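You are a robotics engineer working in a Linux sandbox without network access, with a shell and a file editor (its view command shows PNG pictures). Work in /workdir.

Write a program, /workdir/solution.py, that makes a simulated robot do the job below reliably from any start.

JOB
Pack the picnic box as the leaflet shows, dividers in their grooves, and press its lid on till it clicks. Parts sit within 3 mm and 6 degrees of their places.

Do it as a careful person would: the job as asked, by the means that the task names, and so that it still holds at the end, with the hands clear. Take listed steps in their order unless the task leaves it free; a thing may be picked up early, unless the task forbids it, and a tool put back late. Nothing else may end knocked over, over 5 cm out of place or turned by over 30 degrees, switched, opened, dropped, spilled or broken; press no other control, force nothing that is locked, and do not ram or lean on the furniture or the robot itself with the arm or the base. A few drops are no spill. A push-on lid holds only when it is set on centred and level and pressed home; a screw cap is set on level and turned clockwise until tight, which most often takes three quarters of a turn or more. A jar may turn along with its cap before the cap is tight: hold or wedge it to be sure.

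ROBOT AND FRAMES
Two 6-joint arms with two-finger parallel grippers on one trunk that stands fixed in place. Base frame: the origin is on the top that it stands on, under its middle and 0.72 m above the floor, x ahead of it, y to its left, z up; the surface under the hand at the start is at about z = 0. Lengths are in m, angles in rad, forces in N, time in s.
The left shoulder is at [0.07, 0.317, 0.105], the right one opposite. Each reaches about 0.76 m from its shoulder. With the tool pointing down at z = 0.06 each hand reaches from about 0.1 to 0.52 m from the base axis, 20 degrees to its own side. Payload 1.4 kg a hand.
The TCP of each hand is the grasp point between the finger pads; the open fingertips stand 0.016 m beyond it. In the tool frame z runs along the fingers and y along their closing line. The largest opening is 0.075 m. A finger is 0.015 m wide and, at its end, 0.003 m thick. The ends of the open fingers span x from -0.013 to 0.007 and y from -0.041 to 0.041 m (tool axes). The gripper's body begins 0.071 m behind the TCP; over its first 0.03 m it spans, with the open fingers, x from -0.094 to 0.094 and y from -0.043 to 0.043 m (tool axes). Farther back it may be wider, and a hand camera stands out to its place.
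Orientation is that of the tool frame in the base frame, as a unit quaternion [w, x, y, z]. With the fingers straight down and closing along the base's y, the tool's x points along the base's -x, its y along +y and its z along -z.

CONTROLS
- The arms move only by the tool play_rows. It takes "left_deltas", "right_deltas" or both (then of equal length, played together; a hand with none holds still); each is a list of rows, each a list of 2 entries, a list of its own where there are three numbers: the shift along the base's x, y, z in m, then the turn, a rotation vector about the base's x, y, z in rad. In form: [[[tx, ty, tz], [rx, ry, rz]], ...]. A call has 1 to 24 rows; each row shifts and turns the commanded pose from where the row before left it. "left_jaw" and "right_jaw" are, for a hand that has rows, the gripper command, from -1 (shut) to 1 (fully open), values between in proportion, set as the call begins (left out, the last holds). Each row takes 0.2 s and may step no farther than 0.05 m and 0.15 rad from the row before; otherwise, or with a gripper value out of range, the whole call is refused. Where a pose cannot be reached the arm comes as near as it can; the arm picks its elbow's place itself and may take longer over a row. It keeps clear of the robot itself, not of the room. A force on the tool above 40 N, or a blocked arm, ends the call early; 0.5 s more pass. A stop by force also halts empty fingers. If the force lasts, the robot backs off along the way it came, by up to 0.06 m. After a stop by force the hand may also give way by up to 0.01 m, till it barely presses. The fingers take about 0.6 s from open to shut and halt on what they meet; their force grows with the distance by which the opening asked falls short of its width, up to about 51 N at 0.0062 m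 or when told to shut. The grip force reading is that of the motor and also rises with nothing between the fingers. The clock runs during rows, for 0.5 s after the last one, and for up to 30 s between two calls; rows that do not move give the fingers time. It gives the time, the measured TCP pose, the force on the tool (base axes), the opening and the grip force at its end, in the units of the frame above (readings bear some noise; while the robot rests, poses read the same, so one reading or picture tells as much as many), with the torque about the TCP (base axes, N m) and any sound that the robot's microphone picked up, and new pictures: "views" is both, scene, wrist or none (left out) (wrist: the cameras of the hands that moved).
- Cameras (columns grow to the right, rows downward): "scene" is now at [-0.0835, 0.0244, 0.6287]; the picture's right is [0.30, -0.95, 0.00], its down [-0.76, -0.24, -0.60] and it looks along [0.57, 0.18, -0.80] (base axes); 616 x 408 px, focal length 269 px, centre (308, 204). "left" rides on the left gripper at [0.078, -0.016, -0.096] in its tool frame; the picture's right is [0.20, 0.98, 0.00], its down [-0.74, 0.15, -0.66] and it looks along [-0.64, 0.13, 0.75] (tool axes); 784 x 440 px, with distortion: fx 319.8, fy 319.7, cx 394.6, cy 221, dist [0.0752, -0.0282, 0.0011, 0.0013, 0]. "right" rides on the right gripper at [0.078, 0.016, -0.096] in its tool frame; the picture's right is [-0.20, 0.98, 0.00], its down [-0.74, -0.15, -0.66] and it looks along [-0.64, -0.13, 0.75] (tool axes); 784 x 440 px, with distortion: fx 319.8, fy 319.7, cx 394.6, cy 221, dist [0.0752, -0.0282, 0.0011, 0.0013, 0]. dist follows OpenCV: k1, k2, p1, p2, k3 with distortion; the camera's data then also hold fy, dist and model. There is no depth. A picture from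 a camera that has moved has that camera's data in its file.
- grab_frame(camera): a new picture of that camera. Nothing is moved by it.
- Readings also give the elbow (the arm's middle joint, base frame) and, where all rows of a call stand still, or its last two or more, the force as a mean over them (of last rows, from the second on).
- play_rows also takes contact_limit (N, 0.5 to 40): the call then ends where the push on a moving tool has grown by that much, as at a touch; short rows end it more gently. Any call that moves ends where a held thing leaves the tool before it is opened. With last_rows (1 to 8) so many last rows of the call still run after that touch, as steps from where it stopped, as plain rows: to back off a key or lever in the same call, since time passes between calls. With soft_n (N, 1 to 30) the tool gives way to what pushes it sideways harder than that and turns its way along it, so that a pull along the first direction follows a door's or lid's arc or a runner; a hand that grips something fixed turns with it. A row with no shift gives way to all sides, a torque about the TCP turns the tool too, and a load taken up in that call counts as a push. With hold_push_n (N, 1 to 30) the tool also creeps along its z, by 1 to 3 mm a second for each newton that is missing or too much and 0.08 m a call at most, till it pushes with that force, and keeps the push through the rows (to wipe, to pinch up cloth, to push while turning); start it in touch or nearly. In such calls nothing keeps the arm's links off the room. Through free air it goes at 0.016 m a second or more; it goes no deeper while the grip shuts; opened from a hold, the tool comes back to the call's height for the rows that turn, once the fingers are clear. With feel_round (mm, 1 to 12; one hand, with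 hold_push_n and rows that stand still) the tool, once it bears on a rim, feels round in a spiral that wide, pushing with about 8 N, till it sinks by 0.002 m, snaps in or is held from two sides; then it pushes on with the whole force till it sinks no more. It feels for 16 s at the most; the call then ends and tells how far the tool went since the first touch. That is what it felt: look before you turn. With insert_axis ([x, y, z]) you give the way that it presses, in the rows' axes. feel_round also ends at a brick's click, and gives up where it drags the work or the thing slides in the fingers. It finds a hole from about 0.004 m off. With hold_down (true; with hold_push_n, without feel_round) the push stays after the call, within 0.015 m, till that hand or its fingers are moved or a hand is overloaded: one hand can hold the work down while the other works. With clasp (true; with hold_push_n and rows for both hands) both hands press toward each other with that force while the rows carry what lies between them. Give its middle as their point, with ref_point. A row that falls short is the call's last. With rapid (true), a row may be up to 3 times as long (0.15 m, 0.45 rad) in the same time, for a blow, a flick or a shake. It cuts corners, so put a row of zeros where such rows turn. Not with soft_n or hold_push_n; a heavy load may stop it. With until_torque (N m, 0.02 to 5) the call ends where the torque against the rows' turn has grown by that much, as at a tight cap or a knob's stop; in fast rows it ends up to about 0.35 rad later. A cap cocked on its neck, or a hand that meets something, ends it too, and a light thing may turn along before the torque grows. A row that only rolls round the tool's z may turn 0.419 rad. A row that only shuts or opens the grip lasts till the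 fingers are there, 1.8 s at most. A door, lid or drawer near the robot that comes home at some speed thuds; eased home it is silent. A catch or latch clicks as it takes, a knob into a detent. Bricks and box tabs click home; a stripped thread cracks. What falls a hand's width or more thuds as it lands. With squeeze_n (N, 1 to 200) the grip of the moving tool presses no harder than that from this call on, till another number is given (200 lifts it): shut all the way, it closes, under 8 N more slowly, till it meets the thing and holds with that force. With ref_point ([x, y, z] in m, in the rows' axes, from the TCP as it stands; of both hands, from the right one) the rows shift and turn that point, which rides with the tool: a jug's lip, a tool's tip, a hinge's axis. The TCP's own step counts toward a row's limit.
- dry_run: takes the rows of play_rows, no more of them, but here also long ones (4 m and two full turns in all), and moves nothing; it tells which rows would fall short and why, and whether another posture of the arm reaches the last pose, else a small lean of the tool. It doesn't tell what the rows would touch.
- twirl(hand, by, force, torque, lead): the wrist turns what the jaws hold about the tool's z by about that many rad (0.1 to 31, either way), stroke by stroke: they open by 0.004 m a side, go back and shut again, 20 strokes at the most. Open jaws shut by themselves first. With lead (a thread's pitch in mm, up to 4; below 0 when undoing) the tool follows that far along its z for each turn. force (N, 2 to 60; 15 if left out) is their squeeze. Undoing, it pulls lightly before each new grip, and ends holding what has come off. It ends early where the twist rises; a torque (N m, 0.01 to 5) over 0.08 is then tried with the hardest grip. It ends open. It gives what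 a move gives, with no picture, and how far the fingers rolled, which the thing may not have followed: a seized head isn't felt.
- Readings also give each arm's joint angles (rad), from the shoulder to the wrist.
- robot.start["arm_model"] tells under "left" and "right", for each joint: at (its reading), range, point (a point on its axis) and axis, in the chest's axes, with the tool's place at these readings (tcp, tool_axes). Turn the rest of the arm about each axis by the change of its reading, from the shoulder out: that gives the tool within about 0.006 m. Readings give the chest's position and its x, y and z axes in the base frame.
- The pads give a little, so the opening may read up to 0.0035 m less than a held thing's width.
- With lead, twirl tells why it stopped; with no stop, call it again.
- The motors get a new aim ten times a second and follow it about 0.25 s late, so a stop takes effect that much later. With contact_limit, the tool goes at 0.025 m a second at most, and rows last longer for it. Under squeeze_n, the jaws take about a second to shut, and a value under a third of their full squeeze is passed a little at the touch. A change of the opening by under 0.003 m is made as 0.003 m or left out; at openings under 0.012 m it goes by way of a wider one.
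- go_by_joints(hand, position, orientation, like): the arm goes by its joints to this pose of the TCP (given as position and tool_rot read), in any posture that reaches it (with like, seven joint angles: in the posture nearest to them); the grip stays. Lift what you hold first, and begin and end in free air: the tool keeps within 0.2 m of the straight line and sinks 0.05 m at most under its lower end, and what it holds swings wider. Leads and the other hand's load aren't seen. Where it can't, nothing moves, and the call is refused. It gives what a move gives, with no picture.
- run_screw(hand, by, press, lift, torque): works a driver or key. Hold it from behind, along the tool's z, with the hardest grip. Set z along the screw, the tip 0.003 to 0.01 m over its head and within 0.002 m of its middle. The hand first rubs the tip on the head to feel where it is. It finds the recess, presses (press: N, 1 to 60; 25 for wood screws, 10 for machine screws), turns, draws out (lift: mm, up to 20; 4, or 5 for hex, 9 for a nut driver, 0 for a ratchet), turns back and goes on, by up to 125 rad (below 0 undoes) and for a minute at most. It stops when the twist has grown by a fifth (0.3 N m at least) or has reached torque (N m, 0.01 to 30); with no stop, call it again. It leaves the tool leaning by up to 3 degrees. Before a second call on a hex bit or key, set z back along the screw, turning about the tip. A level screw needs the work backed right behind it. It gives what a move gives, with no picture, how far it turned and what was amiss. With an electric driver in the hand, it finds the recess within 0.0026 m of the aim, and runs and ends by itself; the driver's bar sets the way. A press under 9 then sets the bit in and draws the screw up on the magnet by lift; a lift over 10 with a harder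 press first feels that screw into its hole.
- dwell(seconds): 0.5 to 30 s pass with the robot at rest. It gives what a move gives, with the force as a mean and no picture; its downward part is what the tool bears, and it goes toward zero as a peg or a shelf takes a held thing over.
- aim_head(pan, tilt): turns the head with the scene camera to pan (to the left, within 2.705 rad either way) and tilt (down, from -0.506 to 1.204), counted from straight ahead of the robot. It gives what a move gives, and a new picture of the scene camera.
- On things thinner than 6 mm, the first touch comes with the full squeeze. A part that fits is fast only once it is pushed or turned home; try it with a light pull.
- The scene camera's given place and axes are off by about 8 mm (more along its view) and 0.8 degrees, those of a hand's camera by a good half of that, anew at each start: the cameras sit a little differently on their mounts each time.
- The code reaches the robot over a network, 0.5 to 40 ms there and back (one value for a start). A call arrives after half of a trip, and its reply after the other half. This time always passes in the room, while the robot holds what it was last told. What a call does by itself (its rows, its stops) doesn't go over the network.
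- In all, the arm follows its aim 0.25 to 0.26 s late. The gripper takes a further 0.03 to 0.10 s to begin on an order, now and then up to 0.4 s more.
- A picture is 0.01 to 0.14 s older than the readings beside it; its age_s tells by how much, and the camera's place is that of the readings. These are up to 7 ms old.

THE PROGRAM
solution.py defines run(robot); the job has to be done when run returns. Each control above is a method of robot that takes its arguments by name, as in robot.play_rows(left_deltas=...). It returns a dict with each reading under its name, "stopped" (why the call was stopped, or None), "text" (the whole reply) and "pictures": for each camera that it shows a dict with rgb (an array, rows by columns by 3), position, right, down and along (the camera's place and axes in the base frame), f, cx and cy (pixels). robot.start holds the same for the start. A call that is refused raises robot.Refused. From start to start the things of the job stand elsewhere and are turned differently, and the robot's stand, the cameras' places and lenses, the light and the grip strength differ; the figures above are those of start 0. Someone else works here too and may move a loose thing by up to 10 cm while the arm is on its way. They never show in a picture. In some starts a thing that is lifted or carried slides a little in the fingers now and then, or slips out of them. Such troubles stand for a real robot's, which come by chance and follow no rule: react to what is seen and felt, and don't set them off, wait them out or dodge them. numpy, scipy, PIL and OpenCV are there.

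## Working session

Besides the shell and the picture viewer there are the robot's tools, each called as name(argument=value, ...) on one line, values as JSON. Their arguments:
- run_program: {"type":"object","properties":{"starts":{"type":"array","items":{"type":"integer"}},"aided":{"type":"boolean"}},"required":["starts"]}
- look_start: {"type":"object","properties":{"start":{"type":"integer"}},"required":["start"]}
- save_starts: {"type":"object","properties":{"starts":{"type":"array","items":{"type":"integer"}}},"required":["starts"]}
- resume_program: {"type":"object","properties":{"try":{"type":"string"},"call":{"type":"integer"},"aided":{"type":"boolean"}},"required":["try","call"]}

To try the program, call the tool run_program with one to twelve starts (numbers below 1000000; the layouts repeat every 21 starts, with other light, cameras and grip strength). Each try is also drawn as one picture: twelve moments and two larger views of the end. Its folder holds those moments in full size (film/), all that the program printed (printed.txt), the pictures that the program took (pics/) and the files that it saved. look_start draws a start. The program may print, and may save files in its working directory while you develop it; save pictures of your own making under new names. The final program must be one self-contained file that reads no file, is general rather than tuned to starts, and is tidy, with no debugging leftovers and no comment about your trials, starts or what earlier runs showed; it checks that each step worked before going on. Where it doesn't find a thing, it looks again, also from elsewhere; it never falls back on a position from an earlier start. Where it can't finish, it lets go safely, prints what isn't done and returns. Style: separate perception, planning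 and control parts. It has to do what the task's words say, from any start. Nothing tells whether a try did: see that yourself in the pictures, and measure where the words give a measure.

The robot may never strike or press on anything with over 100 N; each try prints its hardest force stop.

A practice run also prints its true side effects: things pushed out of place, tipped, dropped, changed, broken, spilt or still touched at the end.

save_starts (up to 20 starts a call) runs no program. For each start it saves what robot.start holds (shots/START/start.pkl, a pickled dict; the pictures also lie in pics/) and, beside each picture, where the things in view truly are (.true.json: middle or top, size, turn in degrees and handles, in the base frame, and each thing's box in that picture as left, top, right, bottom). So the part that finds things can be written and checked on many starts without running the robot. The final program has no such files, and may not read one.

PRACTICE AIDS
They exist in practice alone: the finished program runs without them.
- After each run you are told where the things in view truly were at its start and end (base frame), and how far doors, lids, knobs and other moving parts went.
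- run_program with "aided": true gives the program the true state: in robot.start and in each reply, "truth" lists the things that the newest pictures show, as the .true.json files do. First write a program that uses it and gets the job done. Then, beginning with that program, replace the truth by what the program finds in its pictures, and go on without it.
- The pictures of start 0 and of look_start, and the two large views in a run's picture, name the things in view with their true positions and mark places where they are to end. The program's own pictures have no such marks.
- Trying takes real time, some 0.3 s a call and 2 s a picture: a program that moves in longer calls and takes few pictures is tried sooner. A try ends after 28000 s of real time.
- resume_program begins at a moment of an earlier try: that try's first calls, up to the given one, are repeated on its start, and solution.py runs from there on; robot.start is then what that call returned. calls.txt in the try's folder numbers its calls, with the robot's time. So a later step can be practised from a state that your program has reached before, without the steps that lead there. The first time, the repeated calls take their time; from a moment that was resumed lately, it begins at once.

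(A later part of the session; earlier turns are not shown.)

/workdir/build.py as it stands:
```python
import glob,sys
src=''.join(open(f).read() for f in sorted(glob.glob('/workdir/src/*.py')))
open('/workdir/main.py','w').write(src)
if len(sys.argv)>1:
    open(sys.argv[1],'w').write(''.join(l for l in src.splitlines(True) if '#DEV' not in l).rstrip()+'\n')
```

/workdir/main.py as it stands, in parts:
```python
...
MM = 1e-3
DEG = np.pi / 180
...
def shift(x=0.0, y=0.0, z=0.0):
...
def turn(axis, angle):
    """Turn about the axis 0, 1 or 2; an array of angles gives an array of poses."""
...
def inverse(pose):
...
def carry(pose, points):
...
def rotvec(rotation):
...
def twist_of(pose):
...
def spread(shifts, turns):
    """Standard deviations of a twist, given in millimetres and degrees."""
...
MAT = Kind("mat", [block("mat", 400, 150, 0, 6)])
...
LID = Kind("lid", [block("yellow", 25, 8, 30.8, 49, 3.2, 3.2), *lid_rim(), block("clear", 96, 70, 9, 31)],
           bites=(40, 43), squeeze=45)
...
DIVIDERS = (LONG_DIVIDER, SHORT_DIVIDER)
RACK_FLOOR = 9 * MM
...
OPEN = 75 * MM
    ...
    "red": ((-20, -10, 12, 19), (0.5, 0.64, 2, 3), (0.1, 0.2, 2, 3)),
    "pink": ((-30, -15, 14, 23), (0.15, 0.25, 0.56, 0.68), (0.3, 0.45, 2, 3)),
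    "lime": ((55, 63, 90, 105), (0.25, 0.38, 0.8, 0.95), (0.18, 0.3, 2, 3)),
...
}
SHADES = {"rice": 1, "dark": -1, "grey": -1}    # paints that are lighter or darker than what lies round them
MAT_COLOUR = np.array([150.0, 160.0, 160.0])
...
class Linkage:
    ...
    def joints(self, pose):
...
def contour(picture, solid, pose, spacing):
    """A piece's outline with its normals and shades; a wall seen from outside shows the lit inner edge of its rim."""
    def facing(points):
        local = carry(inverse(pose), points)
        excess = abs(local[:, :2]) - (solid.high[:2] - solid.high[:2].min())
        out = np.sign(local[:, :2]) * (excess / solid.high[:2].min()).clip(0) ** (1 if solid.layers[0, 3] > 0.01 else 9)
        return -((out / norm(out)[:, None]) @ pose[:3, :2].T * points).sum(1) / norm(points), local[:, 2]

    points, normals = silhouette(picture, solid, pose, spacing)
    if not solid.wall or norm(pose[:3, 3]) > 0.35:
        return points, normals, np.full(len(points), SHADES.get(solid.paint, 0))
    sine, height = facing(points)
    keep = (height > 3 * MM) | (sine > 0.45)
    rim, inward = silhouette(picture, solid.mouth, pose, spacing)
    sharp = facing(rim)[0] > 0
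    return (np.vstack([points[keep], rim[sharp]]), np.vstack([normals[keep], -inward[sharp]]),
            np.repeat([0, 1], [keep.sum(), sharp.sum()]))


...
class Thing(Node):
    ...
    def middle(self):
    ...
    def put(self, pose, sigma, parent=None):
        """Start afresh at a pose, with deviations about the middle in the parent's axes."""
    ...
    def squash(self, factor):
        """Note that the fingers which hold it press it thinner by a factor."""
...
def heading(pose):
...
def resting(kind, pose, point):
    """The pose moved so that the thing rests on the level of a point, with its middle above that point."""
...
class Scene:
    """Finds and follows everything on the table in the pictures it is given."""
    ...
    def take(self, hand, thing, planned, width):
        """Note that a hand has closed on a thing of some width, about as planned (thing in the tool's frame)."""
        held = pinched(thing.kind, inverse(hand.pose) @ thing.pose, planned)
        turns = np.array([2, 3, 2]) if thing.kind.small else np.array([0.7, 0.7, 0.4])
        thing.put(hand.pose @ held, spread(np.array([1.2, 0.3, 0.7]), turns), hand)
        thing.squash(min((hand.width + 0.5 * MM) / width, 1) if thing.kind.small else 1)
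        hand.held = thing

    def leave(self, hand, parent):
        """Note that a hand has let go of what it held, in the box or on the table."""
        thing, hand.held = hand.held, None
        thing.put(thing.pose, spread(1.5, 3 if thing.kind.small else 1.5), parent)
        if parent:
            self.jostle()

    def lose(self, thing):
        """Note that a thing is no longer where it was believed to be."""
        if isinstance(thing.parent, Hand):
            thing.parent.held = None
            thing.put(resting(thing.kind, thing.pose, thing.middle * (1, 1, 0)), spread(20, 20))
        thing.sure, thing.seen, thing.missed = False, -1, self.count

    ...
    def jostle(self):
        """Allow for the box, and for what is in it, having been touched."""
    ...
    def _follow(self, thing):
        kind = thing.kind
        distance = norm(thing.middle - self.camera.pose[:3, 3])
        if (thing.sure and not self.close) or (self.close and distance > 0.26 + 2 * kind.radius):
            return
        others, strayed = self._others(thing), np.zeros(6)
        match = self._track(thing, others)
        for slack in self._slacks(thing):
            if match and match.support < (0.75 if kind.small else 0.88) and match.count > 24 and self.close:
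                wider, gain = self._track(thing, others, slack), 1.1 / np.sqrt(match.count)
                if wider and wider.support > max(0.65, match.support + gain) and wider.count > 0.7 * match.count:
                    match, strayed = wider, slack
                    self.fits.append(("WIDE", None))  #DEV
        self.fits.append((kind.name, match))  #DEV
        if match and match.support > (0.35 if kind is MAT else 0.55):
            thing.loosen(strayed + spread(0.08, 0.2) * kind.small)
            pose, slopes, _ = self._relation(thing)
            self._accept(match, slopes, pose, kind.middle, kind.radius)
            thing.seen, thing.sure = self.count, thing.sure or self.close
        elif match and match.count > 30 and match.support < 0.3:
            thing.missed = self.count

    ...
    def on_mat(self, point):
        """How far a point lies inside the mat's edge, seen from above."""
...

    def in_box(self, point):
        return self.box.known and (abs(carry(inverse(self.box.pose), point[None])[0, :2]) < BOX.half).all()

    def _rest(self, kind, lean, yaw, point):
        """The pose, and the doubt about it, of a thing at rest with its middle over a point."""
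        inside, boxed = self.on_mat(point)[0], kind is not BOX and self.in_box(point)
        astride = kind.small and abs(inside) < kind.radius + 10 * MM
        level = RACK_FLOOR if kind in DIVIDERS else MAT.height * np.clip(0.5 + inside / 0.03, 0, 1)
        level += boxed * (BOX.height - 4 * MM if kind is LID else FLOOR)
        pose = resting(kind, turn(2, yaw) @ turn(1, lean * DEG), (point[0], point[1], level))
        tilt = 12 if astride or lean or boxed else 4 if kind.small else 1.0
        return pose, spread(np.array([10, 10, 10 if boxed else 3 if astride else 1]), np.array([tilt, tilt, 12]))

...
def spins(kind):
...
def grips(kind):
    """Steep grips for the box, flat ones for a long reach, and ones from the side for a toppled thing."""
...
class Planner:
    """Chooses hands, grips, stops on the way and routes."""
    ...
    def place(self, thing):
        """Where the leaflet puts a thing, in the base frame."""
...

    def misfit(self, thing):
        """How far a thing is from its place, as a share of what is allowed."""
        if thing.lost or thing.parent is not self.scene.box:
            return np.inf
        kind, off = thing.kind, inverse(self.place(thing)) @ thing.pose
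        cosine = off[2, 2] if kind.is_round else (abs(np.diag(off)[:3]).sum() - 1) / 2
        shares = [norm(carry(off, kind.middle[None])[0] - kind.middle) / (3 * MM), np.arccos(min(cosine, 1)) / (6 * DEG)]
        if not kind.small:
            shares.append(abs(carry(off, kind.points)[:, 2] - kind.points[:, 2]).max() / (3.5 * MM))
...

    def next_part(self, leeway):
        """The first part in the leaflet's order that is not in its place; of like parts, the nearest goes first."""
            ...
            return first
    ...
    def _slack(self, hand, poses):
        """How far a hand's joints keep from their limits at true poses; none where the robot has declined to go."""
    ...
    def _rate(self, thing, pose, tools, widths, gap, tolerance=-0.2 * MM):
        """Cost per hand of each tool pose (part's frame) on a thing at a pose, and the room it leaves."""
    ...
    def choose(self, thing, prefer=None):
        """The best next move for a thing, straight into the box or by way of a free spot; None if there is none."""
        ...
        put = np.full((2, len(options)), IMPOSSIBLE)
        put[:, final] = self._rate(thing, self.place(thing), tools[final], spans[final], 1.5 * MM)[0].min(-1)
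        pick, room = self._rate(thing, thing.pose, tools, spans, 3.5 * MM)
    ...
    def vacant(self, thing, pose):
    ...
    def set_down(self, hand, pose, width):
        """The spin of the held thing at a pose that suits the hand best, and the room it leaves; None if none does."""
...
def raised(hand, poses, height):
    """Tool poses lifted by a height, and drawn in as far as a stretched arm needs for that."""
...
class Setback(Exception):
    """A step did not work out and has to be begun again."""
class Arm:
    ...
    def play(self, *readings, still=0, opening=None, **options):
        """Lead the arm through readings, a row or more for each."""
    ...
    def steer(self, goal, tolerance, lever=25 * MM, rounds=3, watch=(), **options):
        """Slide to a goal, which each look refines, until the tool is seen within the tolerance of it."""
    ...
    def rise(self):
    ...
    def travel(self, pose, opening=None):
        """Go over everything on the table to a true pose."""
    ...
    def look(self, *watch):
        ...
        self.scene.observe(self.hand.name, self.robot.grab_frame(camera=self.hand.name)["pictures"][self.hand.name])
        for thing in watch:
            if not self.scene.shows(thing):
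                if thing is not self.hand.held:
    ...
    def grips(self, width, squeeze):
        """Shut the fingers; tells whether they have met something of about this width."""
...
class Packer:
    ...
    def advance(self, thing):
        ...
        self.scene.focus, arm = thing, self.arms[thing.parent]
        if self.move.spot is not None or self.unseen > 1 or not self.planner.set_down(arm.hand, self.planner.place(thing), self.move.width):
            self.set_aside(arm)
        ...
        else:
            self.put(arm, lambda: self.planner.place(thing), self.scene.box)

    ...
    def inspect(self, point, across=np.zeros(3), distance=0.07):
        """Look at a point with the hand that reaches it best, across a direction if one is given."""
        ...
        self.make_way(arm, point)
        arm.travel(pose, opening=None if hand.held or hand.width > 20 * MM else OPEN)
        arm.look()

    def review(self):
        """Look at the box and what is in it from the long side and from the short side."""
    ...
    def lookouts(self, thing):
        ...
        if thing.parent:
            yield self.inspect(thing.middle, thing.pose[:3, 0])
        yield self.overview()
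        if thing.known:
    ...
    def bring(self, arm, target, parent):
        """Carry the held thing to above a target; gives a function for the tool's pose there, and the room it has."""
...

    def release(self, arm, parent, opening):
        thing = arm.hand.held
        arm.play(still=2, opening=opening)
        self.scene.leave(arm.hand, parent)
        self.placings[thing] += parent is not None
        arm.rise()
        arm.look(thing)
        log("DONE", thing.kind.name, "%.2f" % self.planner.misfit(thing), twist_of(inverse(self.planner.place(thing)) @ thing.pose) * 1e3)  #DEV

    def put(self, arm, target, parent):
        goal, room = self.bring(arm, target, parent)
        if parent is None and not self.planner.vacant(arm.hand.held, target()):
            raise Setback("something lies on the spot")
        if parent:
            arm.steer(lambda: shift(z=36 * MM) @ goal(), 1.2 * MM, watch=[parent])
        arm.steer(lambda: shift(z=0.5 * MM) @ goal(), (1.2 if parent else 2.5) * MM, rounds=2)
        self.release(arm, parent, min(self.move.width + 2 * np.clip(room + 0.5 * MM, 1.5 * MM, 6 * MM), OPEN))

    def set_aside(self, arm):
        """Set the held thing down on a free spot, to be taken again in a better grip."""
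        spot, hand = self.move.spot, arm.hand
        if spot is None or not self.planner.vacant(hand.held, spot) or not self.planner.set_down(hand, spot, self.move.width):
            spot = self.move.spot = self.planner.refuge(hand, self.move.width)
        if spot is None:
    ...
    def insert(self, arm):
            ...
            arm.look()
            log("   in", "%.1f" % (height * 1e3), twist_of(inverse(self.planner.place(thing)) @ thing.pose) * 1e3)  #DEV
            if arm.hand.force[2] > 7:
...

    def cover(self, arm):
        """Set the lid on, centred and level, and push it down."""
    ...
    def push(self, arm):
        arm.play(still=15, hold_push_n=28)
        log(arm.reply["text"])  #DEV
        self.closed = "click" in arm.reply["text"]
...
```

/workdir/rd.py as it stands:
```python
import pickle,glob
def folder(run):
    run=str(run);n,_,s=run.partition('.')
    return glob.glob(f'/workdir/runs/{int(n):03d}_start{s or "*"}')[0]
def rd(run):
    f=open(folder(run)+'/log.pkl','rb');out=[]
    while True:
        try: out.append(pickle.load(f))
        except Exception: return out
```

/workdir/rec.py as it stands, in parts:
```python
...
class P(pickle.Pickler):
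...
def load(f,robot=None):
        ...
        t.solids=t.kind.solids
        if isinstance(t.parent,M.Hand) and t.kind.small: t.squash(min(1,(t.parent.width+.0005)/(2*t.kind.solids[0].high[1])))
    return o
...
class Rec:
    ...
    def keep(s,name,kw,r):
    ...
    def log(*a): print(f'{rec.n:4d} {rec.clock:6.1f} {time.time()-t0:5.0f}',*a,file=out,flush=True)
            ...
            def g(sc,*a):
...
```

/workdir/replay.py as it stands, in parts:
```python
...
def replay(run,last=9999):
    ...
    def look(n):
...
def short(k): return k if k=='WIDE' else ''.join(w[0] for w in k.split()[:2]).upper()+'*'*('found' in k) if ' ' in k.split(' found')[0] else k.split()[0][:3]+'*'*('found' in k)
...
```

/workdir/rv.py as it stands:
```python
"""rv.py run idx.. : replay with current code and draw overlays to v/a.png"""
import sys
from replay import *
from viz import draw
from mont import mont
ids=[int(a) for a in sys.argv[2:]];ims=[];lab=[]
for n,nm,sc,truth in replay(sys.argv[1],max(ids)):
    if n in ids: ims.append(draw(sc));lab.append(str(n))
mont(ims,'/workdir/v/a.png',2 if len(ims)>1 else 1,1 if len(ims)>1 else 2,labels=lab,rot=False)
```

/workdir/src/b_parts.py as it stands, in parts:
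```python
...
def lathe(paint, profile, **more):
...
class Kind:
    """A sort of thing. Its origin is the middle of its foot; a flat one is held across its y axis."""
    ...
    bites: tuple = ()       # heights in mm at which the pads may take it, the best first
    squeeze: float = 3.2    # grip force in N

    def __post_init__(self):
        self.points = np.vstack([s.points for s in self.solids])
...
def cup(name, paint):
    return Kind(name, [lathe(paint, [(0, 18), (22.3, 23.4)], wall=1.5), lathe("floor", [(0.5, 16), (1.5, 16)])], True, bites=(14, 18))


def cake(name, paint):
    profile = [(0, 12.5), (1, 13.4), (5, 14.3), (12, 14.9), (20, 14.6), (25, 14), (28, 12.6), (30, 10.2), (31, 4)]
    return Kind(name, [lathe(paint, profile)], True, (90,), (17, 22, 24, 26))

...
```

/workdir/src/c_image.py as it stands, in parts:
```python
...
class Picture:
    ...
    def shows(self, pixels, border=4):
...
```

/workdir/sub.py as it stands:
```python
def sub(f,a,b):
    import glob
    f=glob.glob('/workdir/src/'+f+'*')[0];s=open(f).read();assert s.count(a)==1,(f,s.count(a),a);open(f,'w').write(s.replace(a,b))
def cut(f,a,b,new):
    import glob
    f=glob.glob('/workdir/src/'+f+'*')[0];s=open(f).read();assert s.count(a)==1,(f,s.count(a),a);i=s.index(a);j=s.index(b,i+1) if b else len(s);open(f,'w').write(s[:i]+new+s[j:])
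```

View /workdir/v/a.png

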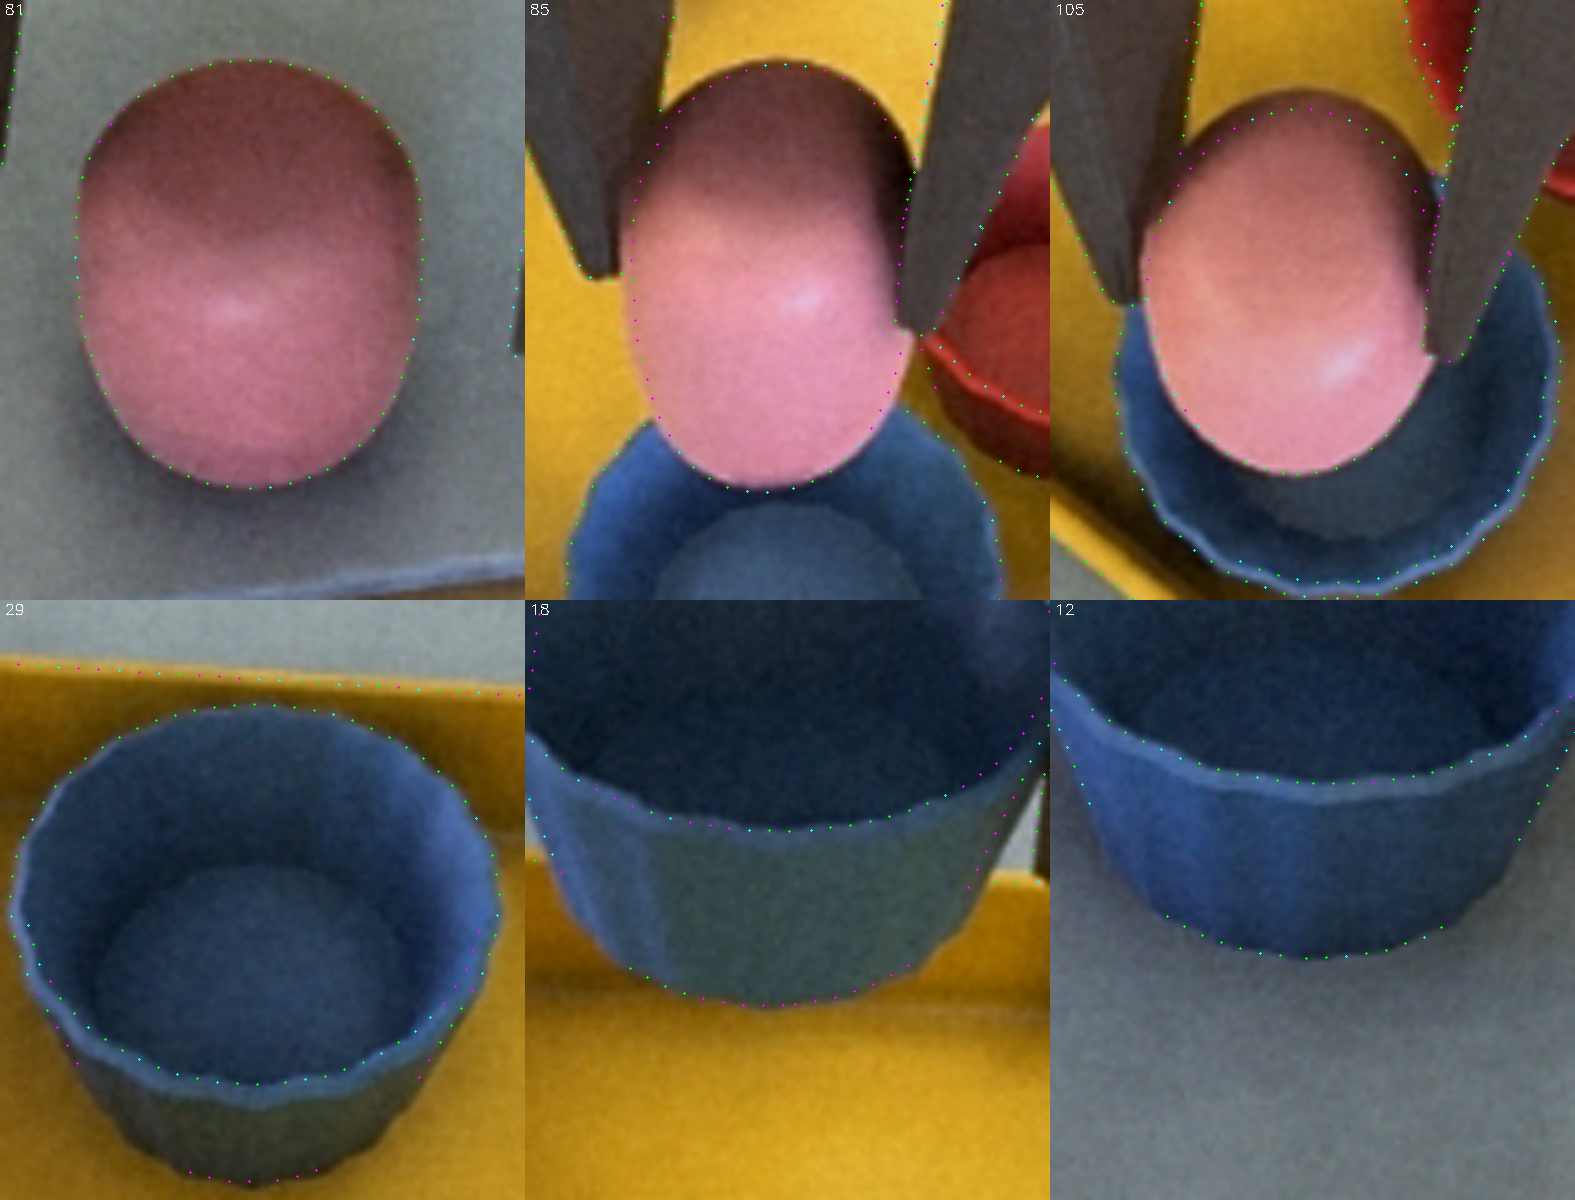

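```bash
cd /workdir; cat > e.py <<'E'
from sub import *
sub('b','''SHADES = {"rice": 1, "dark": -1, "grey": -1}    #''','''SHADES = {"rice": 1, "dark": -1, "grey": -1, "blue": -1}    #''')
sub('b','''(0.15, 0.25, 0.56, 0.68), (0.3, 0.45, 2, 3)),''','''(0.15, 0.25, 0.56, 0.68), (0.14, 0.28, 2, 3)),''')
sub('c','''np.repeat([0, 1], [keep.sum(), sharp.sum()]))''','''np.repeat([SHADES.get(solid.paint, 0), 1], [keep.sum(), sharp.sum()]))''')
sub('d','''        thing.squash(min((hand.width + 0.5 * MM) / width, 1) if thing.kind.small else 1)''','''        thing.squash(min((hand.width + 2.3 * MM) / width, 1) if thing.kind.small else 1)''')
cut('d','''    def leave(self''','''    def lose(self''','''    def leave(self, hand, parent, level):
        """Note that a hand has let go of what it held, on a level in the box or on the table."""
        thing, hand.held = hand.held, None
        pose, sigma = thing.pose, spread(2, 4)
        if abs(pose[2, 2]) > 0.9:
            upright = turn(2, heading(pose)) @ turn(0, np.pi * (pose[2, 2] < 0))
            pose = resting(thing.kind, upright, (*thing.middle[:2], level))
            sigma = spread(np.array([1.5, 1.5, 0.4]), np.array([1.2, 1.2, 3]) * (1 if thing.kind.small else 0.4))
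        thing.put(pose, sigma, parent)
        if parent:
            self.jostle()

''')
sub('d','''        astride = kind.small and abs(inside) < kind.radius + 10 * MM
''','''        astride = abs(inside) < (kind.radius + 10 * MM if kind.small else 25 * MM)
''')
sub('d','''        tilt = 12 if astride or lean or boxed else 4 if kind.small else 1.0
        return pose, spread(np.array([10, 10, 10 if boxed else 3 if astride else 1]), np.array([tilt, tilt, 12]))''',
'''        tilt = 12 if lean or boxed or (astride and kind.small) else 3 if astride or kind.small else 0.3
        return pose, spread(np.array([10, 10, 10 if boxed else 3 if astride else 0.5]), np.array([tilt, tilt, 12]))''')
E
python3 e.py; python3 build.py; sed -i 's/(t.parent.width+.0005)/(t.parent.width+.0023)/' rec.py; python3 zm.py 12 5 105 120 79:400:250 102:400:250 131:400:250 183:400:250; cp v/a.png v/b.png; cat > a.py <<'E'
import rec
from main import *
pk=rec.load('runs/013_start7/snap/cp0010.pkl');pl=pk.planner;sc=pk.scene;t=sc.lid
print(t.middle,heading(t.pose)/DEG, sc.belief.mean[sc.hands['left'].offsets]/DEG)
o=grips(LID);tools=spins(LID)@np.array([g.tool for g in o])[:,None];spans=np.array([[g.span] for g in o])
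c,room=pl._rate(t,t.pose,tools,spans,3.5*MM)
h=pl.hands[0];sl=pl._slack(h,t.pose@tools);s2=pl._slack(h,raised(h,t.pose@tools,.045))
for i in np.argsort(-np.minimum(sl,s2+.03).max(1))[:25]:
    j=sl[i].argmax();P=t.pose@tools[i,j];print(i,'tilt %.0f'%(np.arccos(-P[2,2])/DEG),'sl %.2f %.2f'%(sl[i,j],s2[i,j]),'room %.1f'%(room[i,j]*1e3),'c %.1f'%c[0,i,j],h.linkage.joints(P).round(2).tolist())
print(pl.choose(t))
E
python3 a.py
```

```text
79 fingers 0.96/135/-0.2 | mat 0.99/122/0.0 | box 0.98/131/-0.1 | long divider 0.91/190/0.1 | short divider 0.47/30/-0.0 | roll 0.57/79/-0.1 | lid 0.88/106/0.2
102 fingers 0.92/154/-0.2 | mat 1.00/114/-0.0 | box 1.00/147/0.2 | long divider 0.98/169/-0.0 | short divider 1.00/87/-0.1 | roll 0.82/65/0.1 | roll 0.54/74/-0.1
131 fingers 0.89/151/-0.2 | mat 1.00/121/-0.2 | box 0.99/159/-0.2 | long divider 0.90/199/-0.1 | short divider 0.85/47/0.1 | roll 0.95/74/-0.0 | roll 0.67/76/-0.1 | omelette 1.00/25/-0.2
183 mat 0.99/121/-0.0 | box 0.98/152/-0.0 | long divider 0.95/190/-0.2 | short divider 1.00/60/-0.0 | roll 0.87/89/0.1 | roll 0.92/77/0.1 | roll 0.66/73/-0.1 | omelette 1.00/67/-0.3
[0.7 0.5 0. ] 147.092757454382 [-0.3  1.2  0.   1.6  0.1 -2.1]
91 tilt 63 sl 0.78 0.79 room 0.4 c 3.3 [0.14, 0.88, 1.2, 0.06, 0.57, 0.33]
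94 tilt 63 sl 0.77 0.78 room 3.4 c 1.9 [0.14, 0.88, 1.2, 0.07, 0.57, 0.33]
68 tilt 63 sl 0.75 0.75 room -6.8 c 1000.0 [0.43, 0.87, 1.21, 0.11, -0.64, -0.4]
71 tilt 63 sl 0.74 0.75 room -6.8 c 1000.0 [0.43, 0.87, 1.2, 0.12, -0.64, -0.4]
62 tilt 63 sl 0.69 0.70 room -1.9 c 1000.0 [0.41, 0.91, 1.15, 0.13, -0.62, -0.39]
65 tilt 63 sl 0.68 0.69 room -1.9 c 1000.0 [0.41, 0.9, 1.14, 0.13, -0.62, -0.39]
85 tilt 59 sl 0.67 0.67 room 0.3 c 3.3 [0.15, 0.91, 1.09, 0.22, 0.54, 0.36]
88 tilt 59 sl 0.66 0.66 room 3.3 c 1.8 [0.15, 0.91, 1.08, 0.23, 0.54, 0.36]
56 tilt 59 sl 0.64 0.64 room -7.2 c 1000.0 [0.42, 0.9, 1.1, 0.26, -0.61, -0.44]
59 tilt 59 sl 0.63 0.63 room -7.2 c 1000.0 [0.42, 0.9, 1.09, 0.27, -0.61, -0.44]
50 tilt 59 sl 0.57 0.57 room -0.9 c 1000.0 [0.4, 0.94, 1.02, 0.28, -0.59, -0.42]
53 tilt 59 sl 0.56 0.56 room -0.9 c 1000.0 [0.4, 0.94, 1.02, 0.29, -0.59, -0.42]
90 tilt 63 sl 0.55 0.56 room 0.4 c 3.5 [0.1, 1.0, 0.96, 0.3, 0.77, 0.51]
93 tilt 63 sl 0.54 0.55 room 3.4 c 2.1 [0.1, 1.0, 0.95, 0.31, 0.77, 0.51]
79 tilt 54 sl 0.50 0.49 room 0.2 c 3.3 [0.16, 0.97, 0.91, 0.42, 0.5, 0.4]
82 tilt 54 sl 0.49 0.47 room 3.2 c 1.8 [0.16, 0.97, 0.9, 0.43, 0.5, 0.4]
44 tilt 54 sl 0.47 0.46 room -0.5 c 1000.0 [0.41, 0.96, 0.93, 0.46, -0.56, -0.48]
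47 tilt 54 sl 0.46 0.44 room 2.5 c 1.9 [0.41, 0.96, 0.92, 0.47, -0.56, -0.48]
84 tilt 59 sl 0.41 0.41 room 0.3 c 3.6 [0.11, 1.05, 0.81, 0.48, 0.73, 0.56]
87 tilt 59 sl 0.40 0.40 room 3.3 c 2.2 [0.11, 1.05, 0.8, 0.49, 0.73, 0.56]
38 tilt 54 sl 0.38 0.37 room 0.0 c 1000.0 [0.38, 1.01, 0.83, 0.49, -0.54, -0.46]
41 tilt 54 sl 0.37 0.35 room 0.8 c 2.8 [0.38, 1.01, 0.82, 0.51, -0.54, -0.46]
66 tilt 63 sl 0.33 0.34 room -8.9 c 1000.0 [0.47, 1.06, 0.81, 0.51, -0.88, -0.67]
69 tilt 63 sl 0.32 0.33 room -9.2 c 1000.0 [0.47, 1.06, 0.8, 0.52, -0.88, -0.67]
60 tilt 63 sl 0.24 0.25 room -3.3 c 1000.0 [0.45, 1.11, 0.71, 0.53, -0.86, -0.65]
None
```

View /workdir/v/b.png

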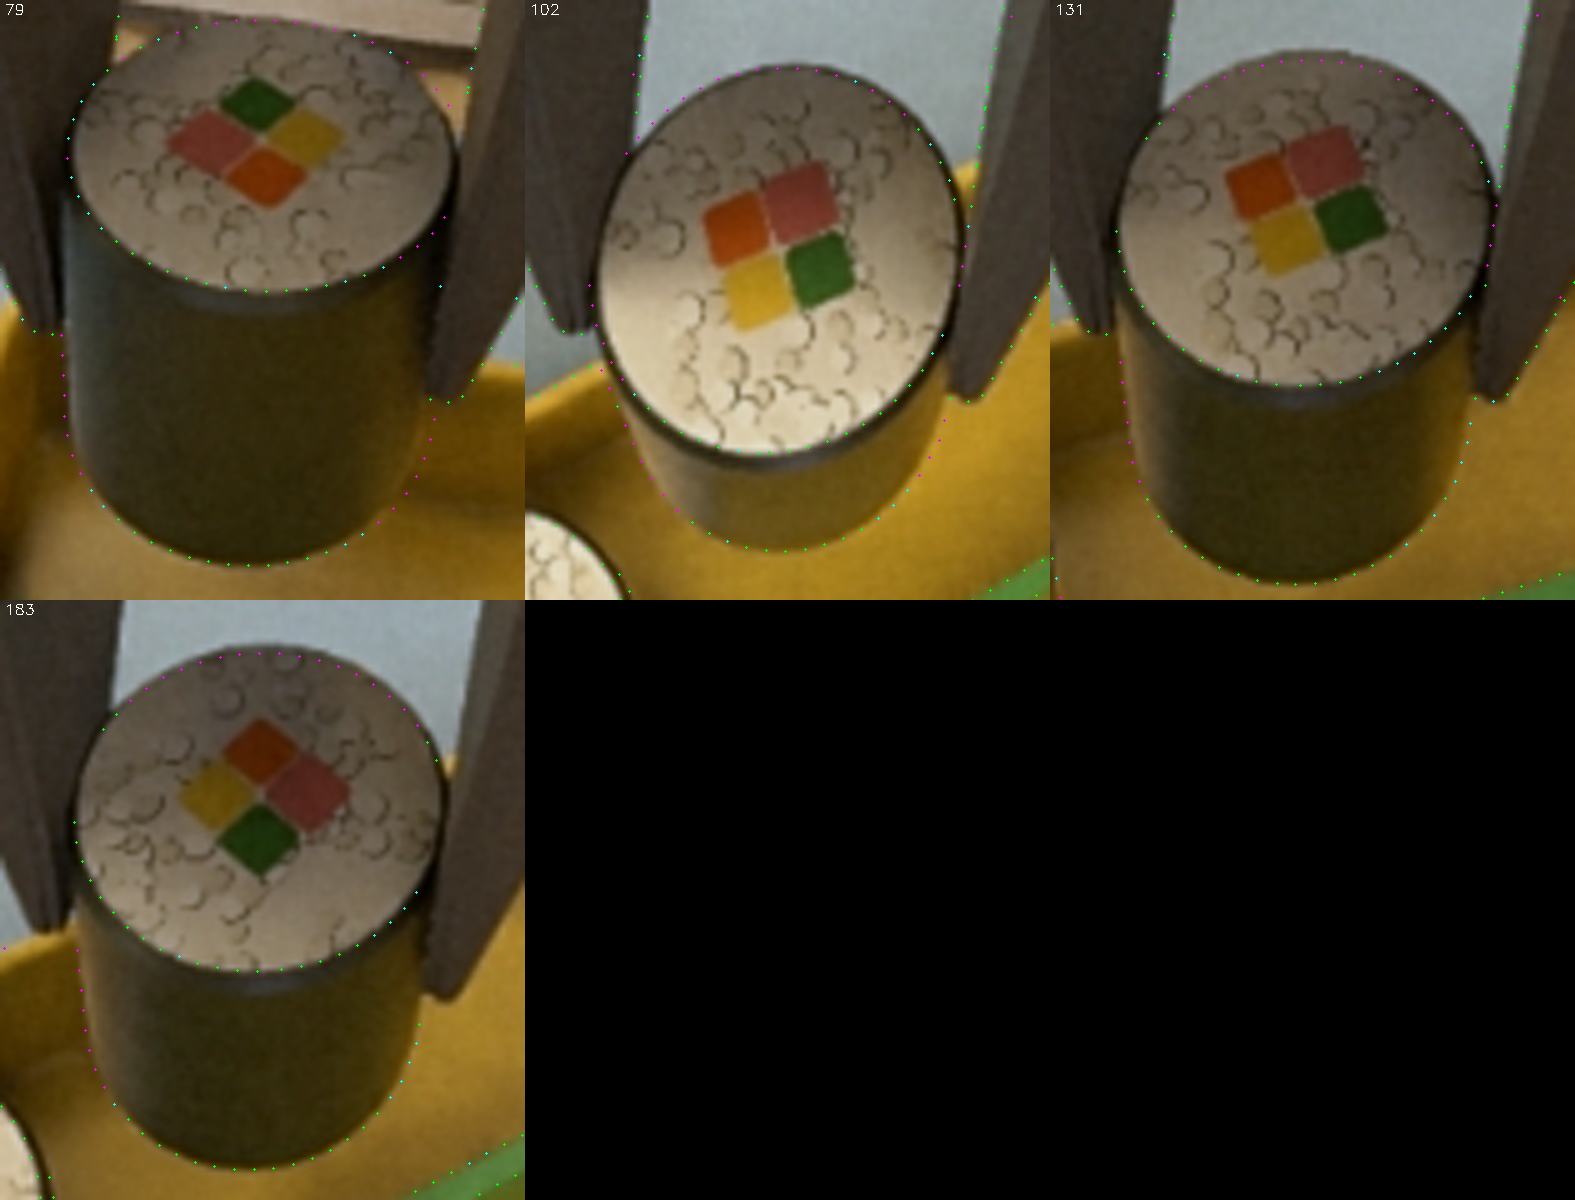

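```bash
cd /workdir; cat > e.py <<'E'
from sub import *
sub('d','''(hand.width + 2.3 * MM) / width''','''(hand.width + 1.6 * MM) / width''')
sub('d','''        if match and match.support > (0.35 if kind is MAT else 0.55):''','''        if match and match.support > (0.35 if kind is MAT else 0.45 if isinstance(thing.parent, Hand) else 0.55):''')
sub('b','''    squeeze: float = 3.2    # grip force in N
''','''    squeeze: float = 3.2    # grip force in N
    drop: float = 0.5 * MM  # how far above its place it is let go
''')
sub('b','''    return Kind(name, [lathe(paint, [(0, 18), (22.3, 23.4)], wall=1.5), lathe("floor", [(0.5, 16), (1.5, 16)])], True, bites=(14, 18))
''','''    flutes, floor = lathe("clear", [(0, 17), (23, 22.4)], wall=1.5), lathe("floor", [(0.5, 16), (1.5, 16)])
    return Kind(name, [lathe(paint, [(0, 18), (22.7, 23.3)], wall=1.5), flutes, floor], True, bites=(14, 18))
''')
sub('b','''True, (90,), (17, 22, 24, 26))''','''True, (90,), (17, 22, 24, 25.5), drop=2.5 * MM)''')
sub('e','''    def misfit(self''','''    def delivery(self, thing):
        """Where a thing is let go, just above its place."""
        return shift(z=thing.kind.drop) @ self.place(thing)

    def misfit(self''')
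sub('e','''self._rate(thing, self.place(thing), tools[final]''','''self._rate(thing, self.delivery(thing), tools[final]''')
sub('f','''not self.planner.set_down(arm.hand, self.planner.place(thing), self.move.width)''','''not self.planner.set_down(arm.hand, self.planner.delivery(thing), self.move.width)''')
sub('f','''self.put(arm, lambda: self.planner.place(thing), self.scene.box)''','''self.put(arm, lambda: self.planner.delivery(thing), self.scene.box)''')
cut('f','''    def release(self''','''    def set_aside(self''','''    def release(self, arm, parent, opening):
        thing = arm.hand.held
        arm.play(still=2, opening=opening)
        self.scene.leave(arm.hand, parent, self.planner.place(thing)[2, 3] if parent else self.scene.level(thing.middle))
        self.placings[thing] += parent is not None
        arm.rise()
        if thing.kind in DIVIDERS:
            arm = self.inspect(thing.middle, thing.pose[:3, 0])
        else:
            arm.look()
        arm.expect(thing)
        log("DONE", thing.kind.name, "%.2f" % self.planner.misfit(thing), self.planner.error(thing))  #DEV

    def put(self, arm, target, parent):
        goal, room = self.bring(arm, target, parent)
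        if parent is None and not self.planner.vacant(arm.hand.held, target()):
            raise Setback("something lies on the spot")
        if parent:
            arm.steer(lambda: shift(z=35 * MM) @ goal(), 1.2 * MM, watch=[parent])
        arm.steer(goal, (1.2 if parent else 2.5) * MM, rounds=2)
        self.release(arm, parent, min(self.move.width + 2 * np.clip(room, 1.2 * MM, 6 * MM), OPEN))

''')
cut('f','''        self.inspect(thing.middle, thing.pose[:3, 0])
        if not self.scene.shows(thing):''','''    def cover(self''','''
''')
sub('f','''            log("   in", "%.1f" % (height * 1e3), twist_of(inverse(self.planner.place(thing)) @ thing.pose) * 1e3)  #DEV''','''            log("   in", "%.1f" % (height * 1e3), self.planner.error(thing))  #DEV''')
sub('f','''        for thing in watch:
''','''        self.expect(*watch)

    def expect(self, *things):
        for thing in things:
''')
sub('f','''        arm.travel(pose, opening=None if hand.held or hand.width > 20 * MM else OPEN)
        arm.look()
''','''        arm.travel(pose, opening=None if hand.held or hand.width > 20 * MM else OPEN)
        arm.look()
        return arm
''')
sub('e','''    def next_part(self''','''    def error(self, thing):  #DEV
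        off = inverse(self.place(thing)) @ thing.pose  #DEV
        off = off @ turn(2, -heading(off) if thing.kind.is_round else np.pi * (off[0, 0] < 0))  #DEV
        return np.r_[(carry(off, thing.kind.middle[None])[0] - thing.kind.middle) / MM, rotvec(off[:3, :3]) / DEG]  #DEV
  #DEV
    def next_part(self''')
sub('d','''    def in_box(self''','''    def level(self, point):
        return MAT.height * np.clip(0.5 + self.on_mat(point)[0] / 0.03, 0, 1)

    def in_box(self''')
sub('d','''        level = RACK_FLOOR if kind in DIVIDERS else MAT.height * np.clip(0.5 + inside / 0.03, 0, 1)
''','''        level = RACK_FLOOR if kind in DIVIDERS and not boxed else self.level(point)
''')
sub('d','''        level += boxed''','''        level += boxed''')
sub('f','''        arm.play(still=15, hold_push_n=28)
        log(arm.reply["text"])  #DEV''','''        arm.play(still=20, hold_push_n=28)
        log(arm.reply["text"], list(arm.reply))  #DEV''')
E
python3 e.py; python3 build.py;  sed -i 's/(t.parent.width+.0023)/(t.parent.width+.0016)/' rec.py; cat > a.py <<'E'
from replay import *
np.set_printoptions(precision=1,suppress=True,linewidth=200)
lv=Scene.leave;Scene.leave=lambda s,h,p,l=0.010:lv(s,h,p,l)
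for n,nm,sc,truth in replay('13.5',40):
    t=sc.parts[0];h=sc.hands['right']
    print(n,Planner(sc).error(t),' '.join(f'{short(k)} {m.support*100:.0f}/{m.count}' if m else k for k,m in sc.fits if m or k=='WIDE'))
E
python3 a.py
```

```text
0 [230.3  76.1  -0.9   0.1   0.    0.4] mat 86/188 lea 76/123 box* 98/57 lid* 92/191 LD* 57/37 SD* 80/40 rol* 97/63 rol* 95/61 rol* 97/64 rol* 89/63 BC* 100/40 RC* 100/40 PC* 98/40 GC* 100/40 ome* 100/40 ome* 65/40
2 [223.8  69.   -1.6   0.1   0.2   0.4] fin 96/162 mat 99/92 box 99/151 LD* 93/58 SD* 100/31
4 [224.1  68.7  -2.1   0.3   0.3   0.2] fin 96/162 mat 99/96 WIDE box 79/234 LD 80/61 SD 100/45 ome* 98/41
6 [224.1  67.2  -2.    0.3   0.3  -0.1] fin 97/162 mat 100/149 box 99/140 rol* 100/73
9 [224.   67.3  -2.    0.4   0.4   0.1] mat 96/116 LD 97/139 SD 95/44 ome 100/55 GC* 96/49
11 [224.   67.5  -2.1   0.3   0.4   0.2] mat 96/120 LD 98/133 SD 94/35 ome 100/60
13 [224.1  67.6  -2.1   0.3   0.4   0.2] mat 97/119 LD 99/142 SD 94/35 GC 86/29 ome 85/68
18 [-2.   0.1 56.6  0.4  0.1 -0.7] mat 100/173 box 89/179 LD 94/80
20 [ 0.1  0.4 29.4 -0.1 -2.2 -0. ] mat 100/188 box 79/212 LD 94/78
22 [ 3.5  0.9 28.9 -0.5 -2.3 -0.2] mat 100/189 WIDE box 98/215 LD 92/78
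25 [ 2.   0.1 18.4 -0.9 -2.4 -0. ] mat 100/186 box 96/224 LD 91/78
27 [ 0.6  0.9 20.6 -0.6 -2.4 -0.1] mat 100/185 box 95/219 LD 90/78
29 [-0.2  0.1 13.8 -0.7  0.2 -0. ] mat 100/179 box 97/230 LD 89/73
31 [-0.   0.2  0.1 -0.7  0.5  0.2] mat 100/170 box 98/238 LD 97/67
34 [ 0.2 -0.2 -0.5 -0.2  0.4  0.1] mat 100/180 WIDE box 99/202 LD 100/90
36 [0.8 0.6 0.  0.3 0.3 0.1] fin 96/162 mat 95/148 box 91/151 LD 85/158 SD 79/34 ome 100/20
38 [0.8 0.8 0.1 0.6 0.2 0.2] fin 97/162 mat 95/149 box 97/150 LD 87/158 WIDE SD 97/32 ome 100/20
40 [0.8 0.7 0.2 0.6 0.3 0.1] fin 98/162 mat 100/158 box 97/143 LD 98/126
```

```bash
cd /workdir; sed -i 's/^ids=/lv=Scene.leave;Scene.leave=lambda s,h,p,l=0.010:lv(s,h,p,l)\nids=/' rv.py; python3 rv.py 13.5 2 4 18 20 22 36
```

```text
(no output)
```

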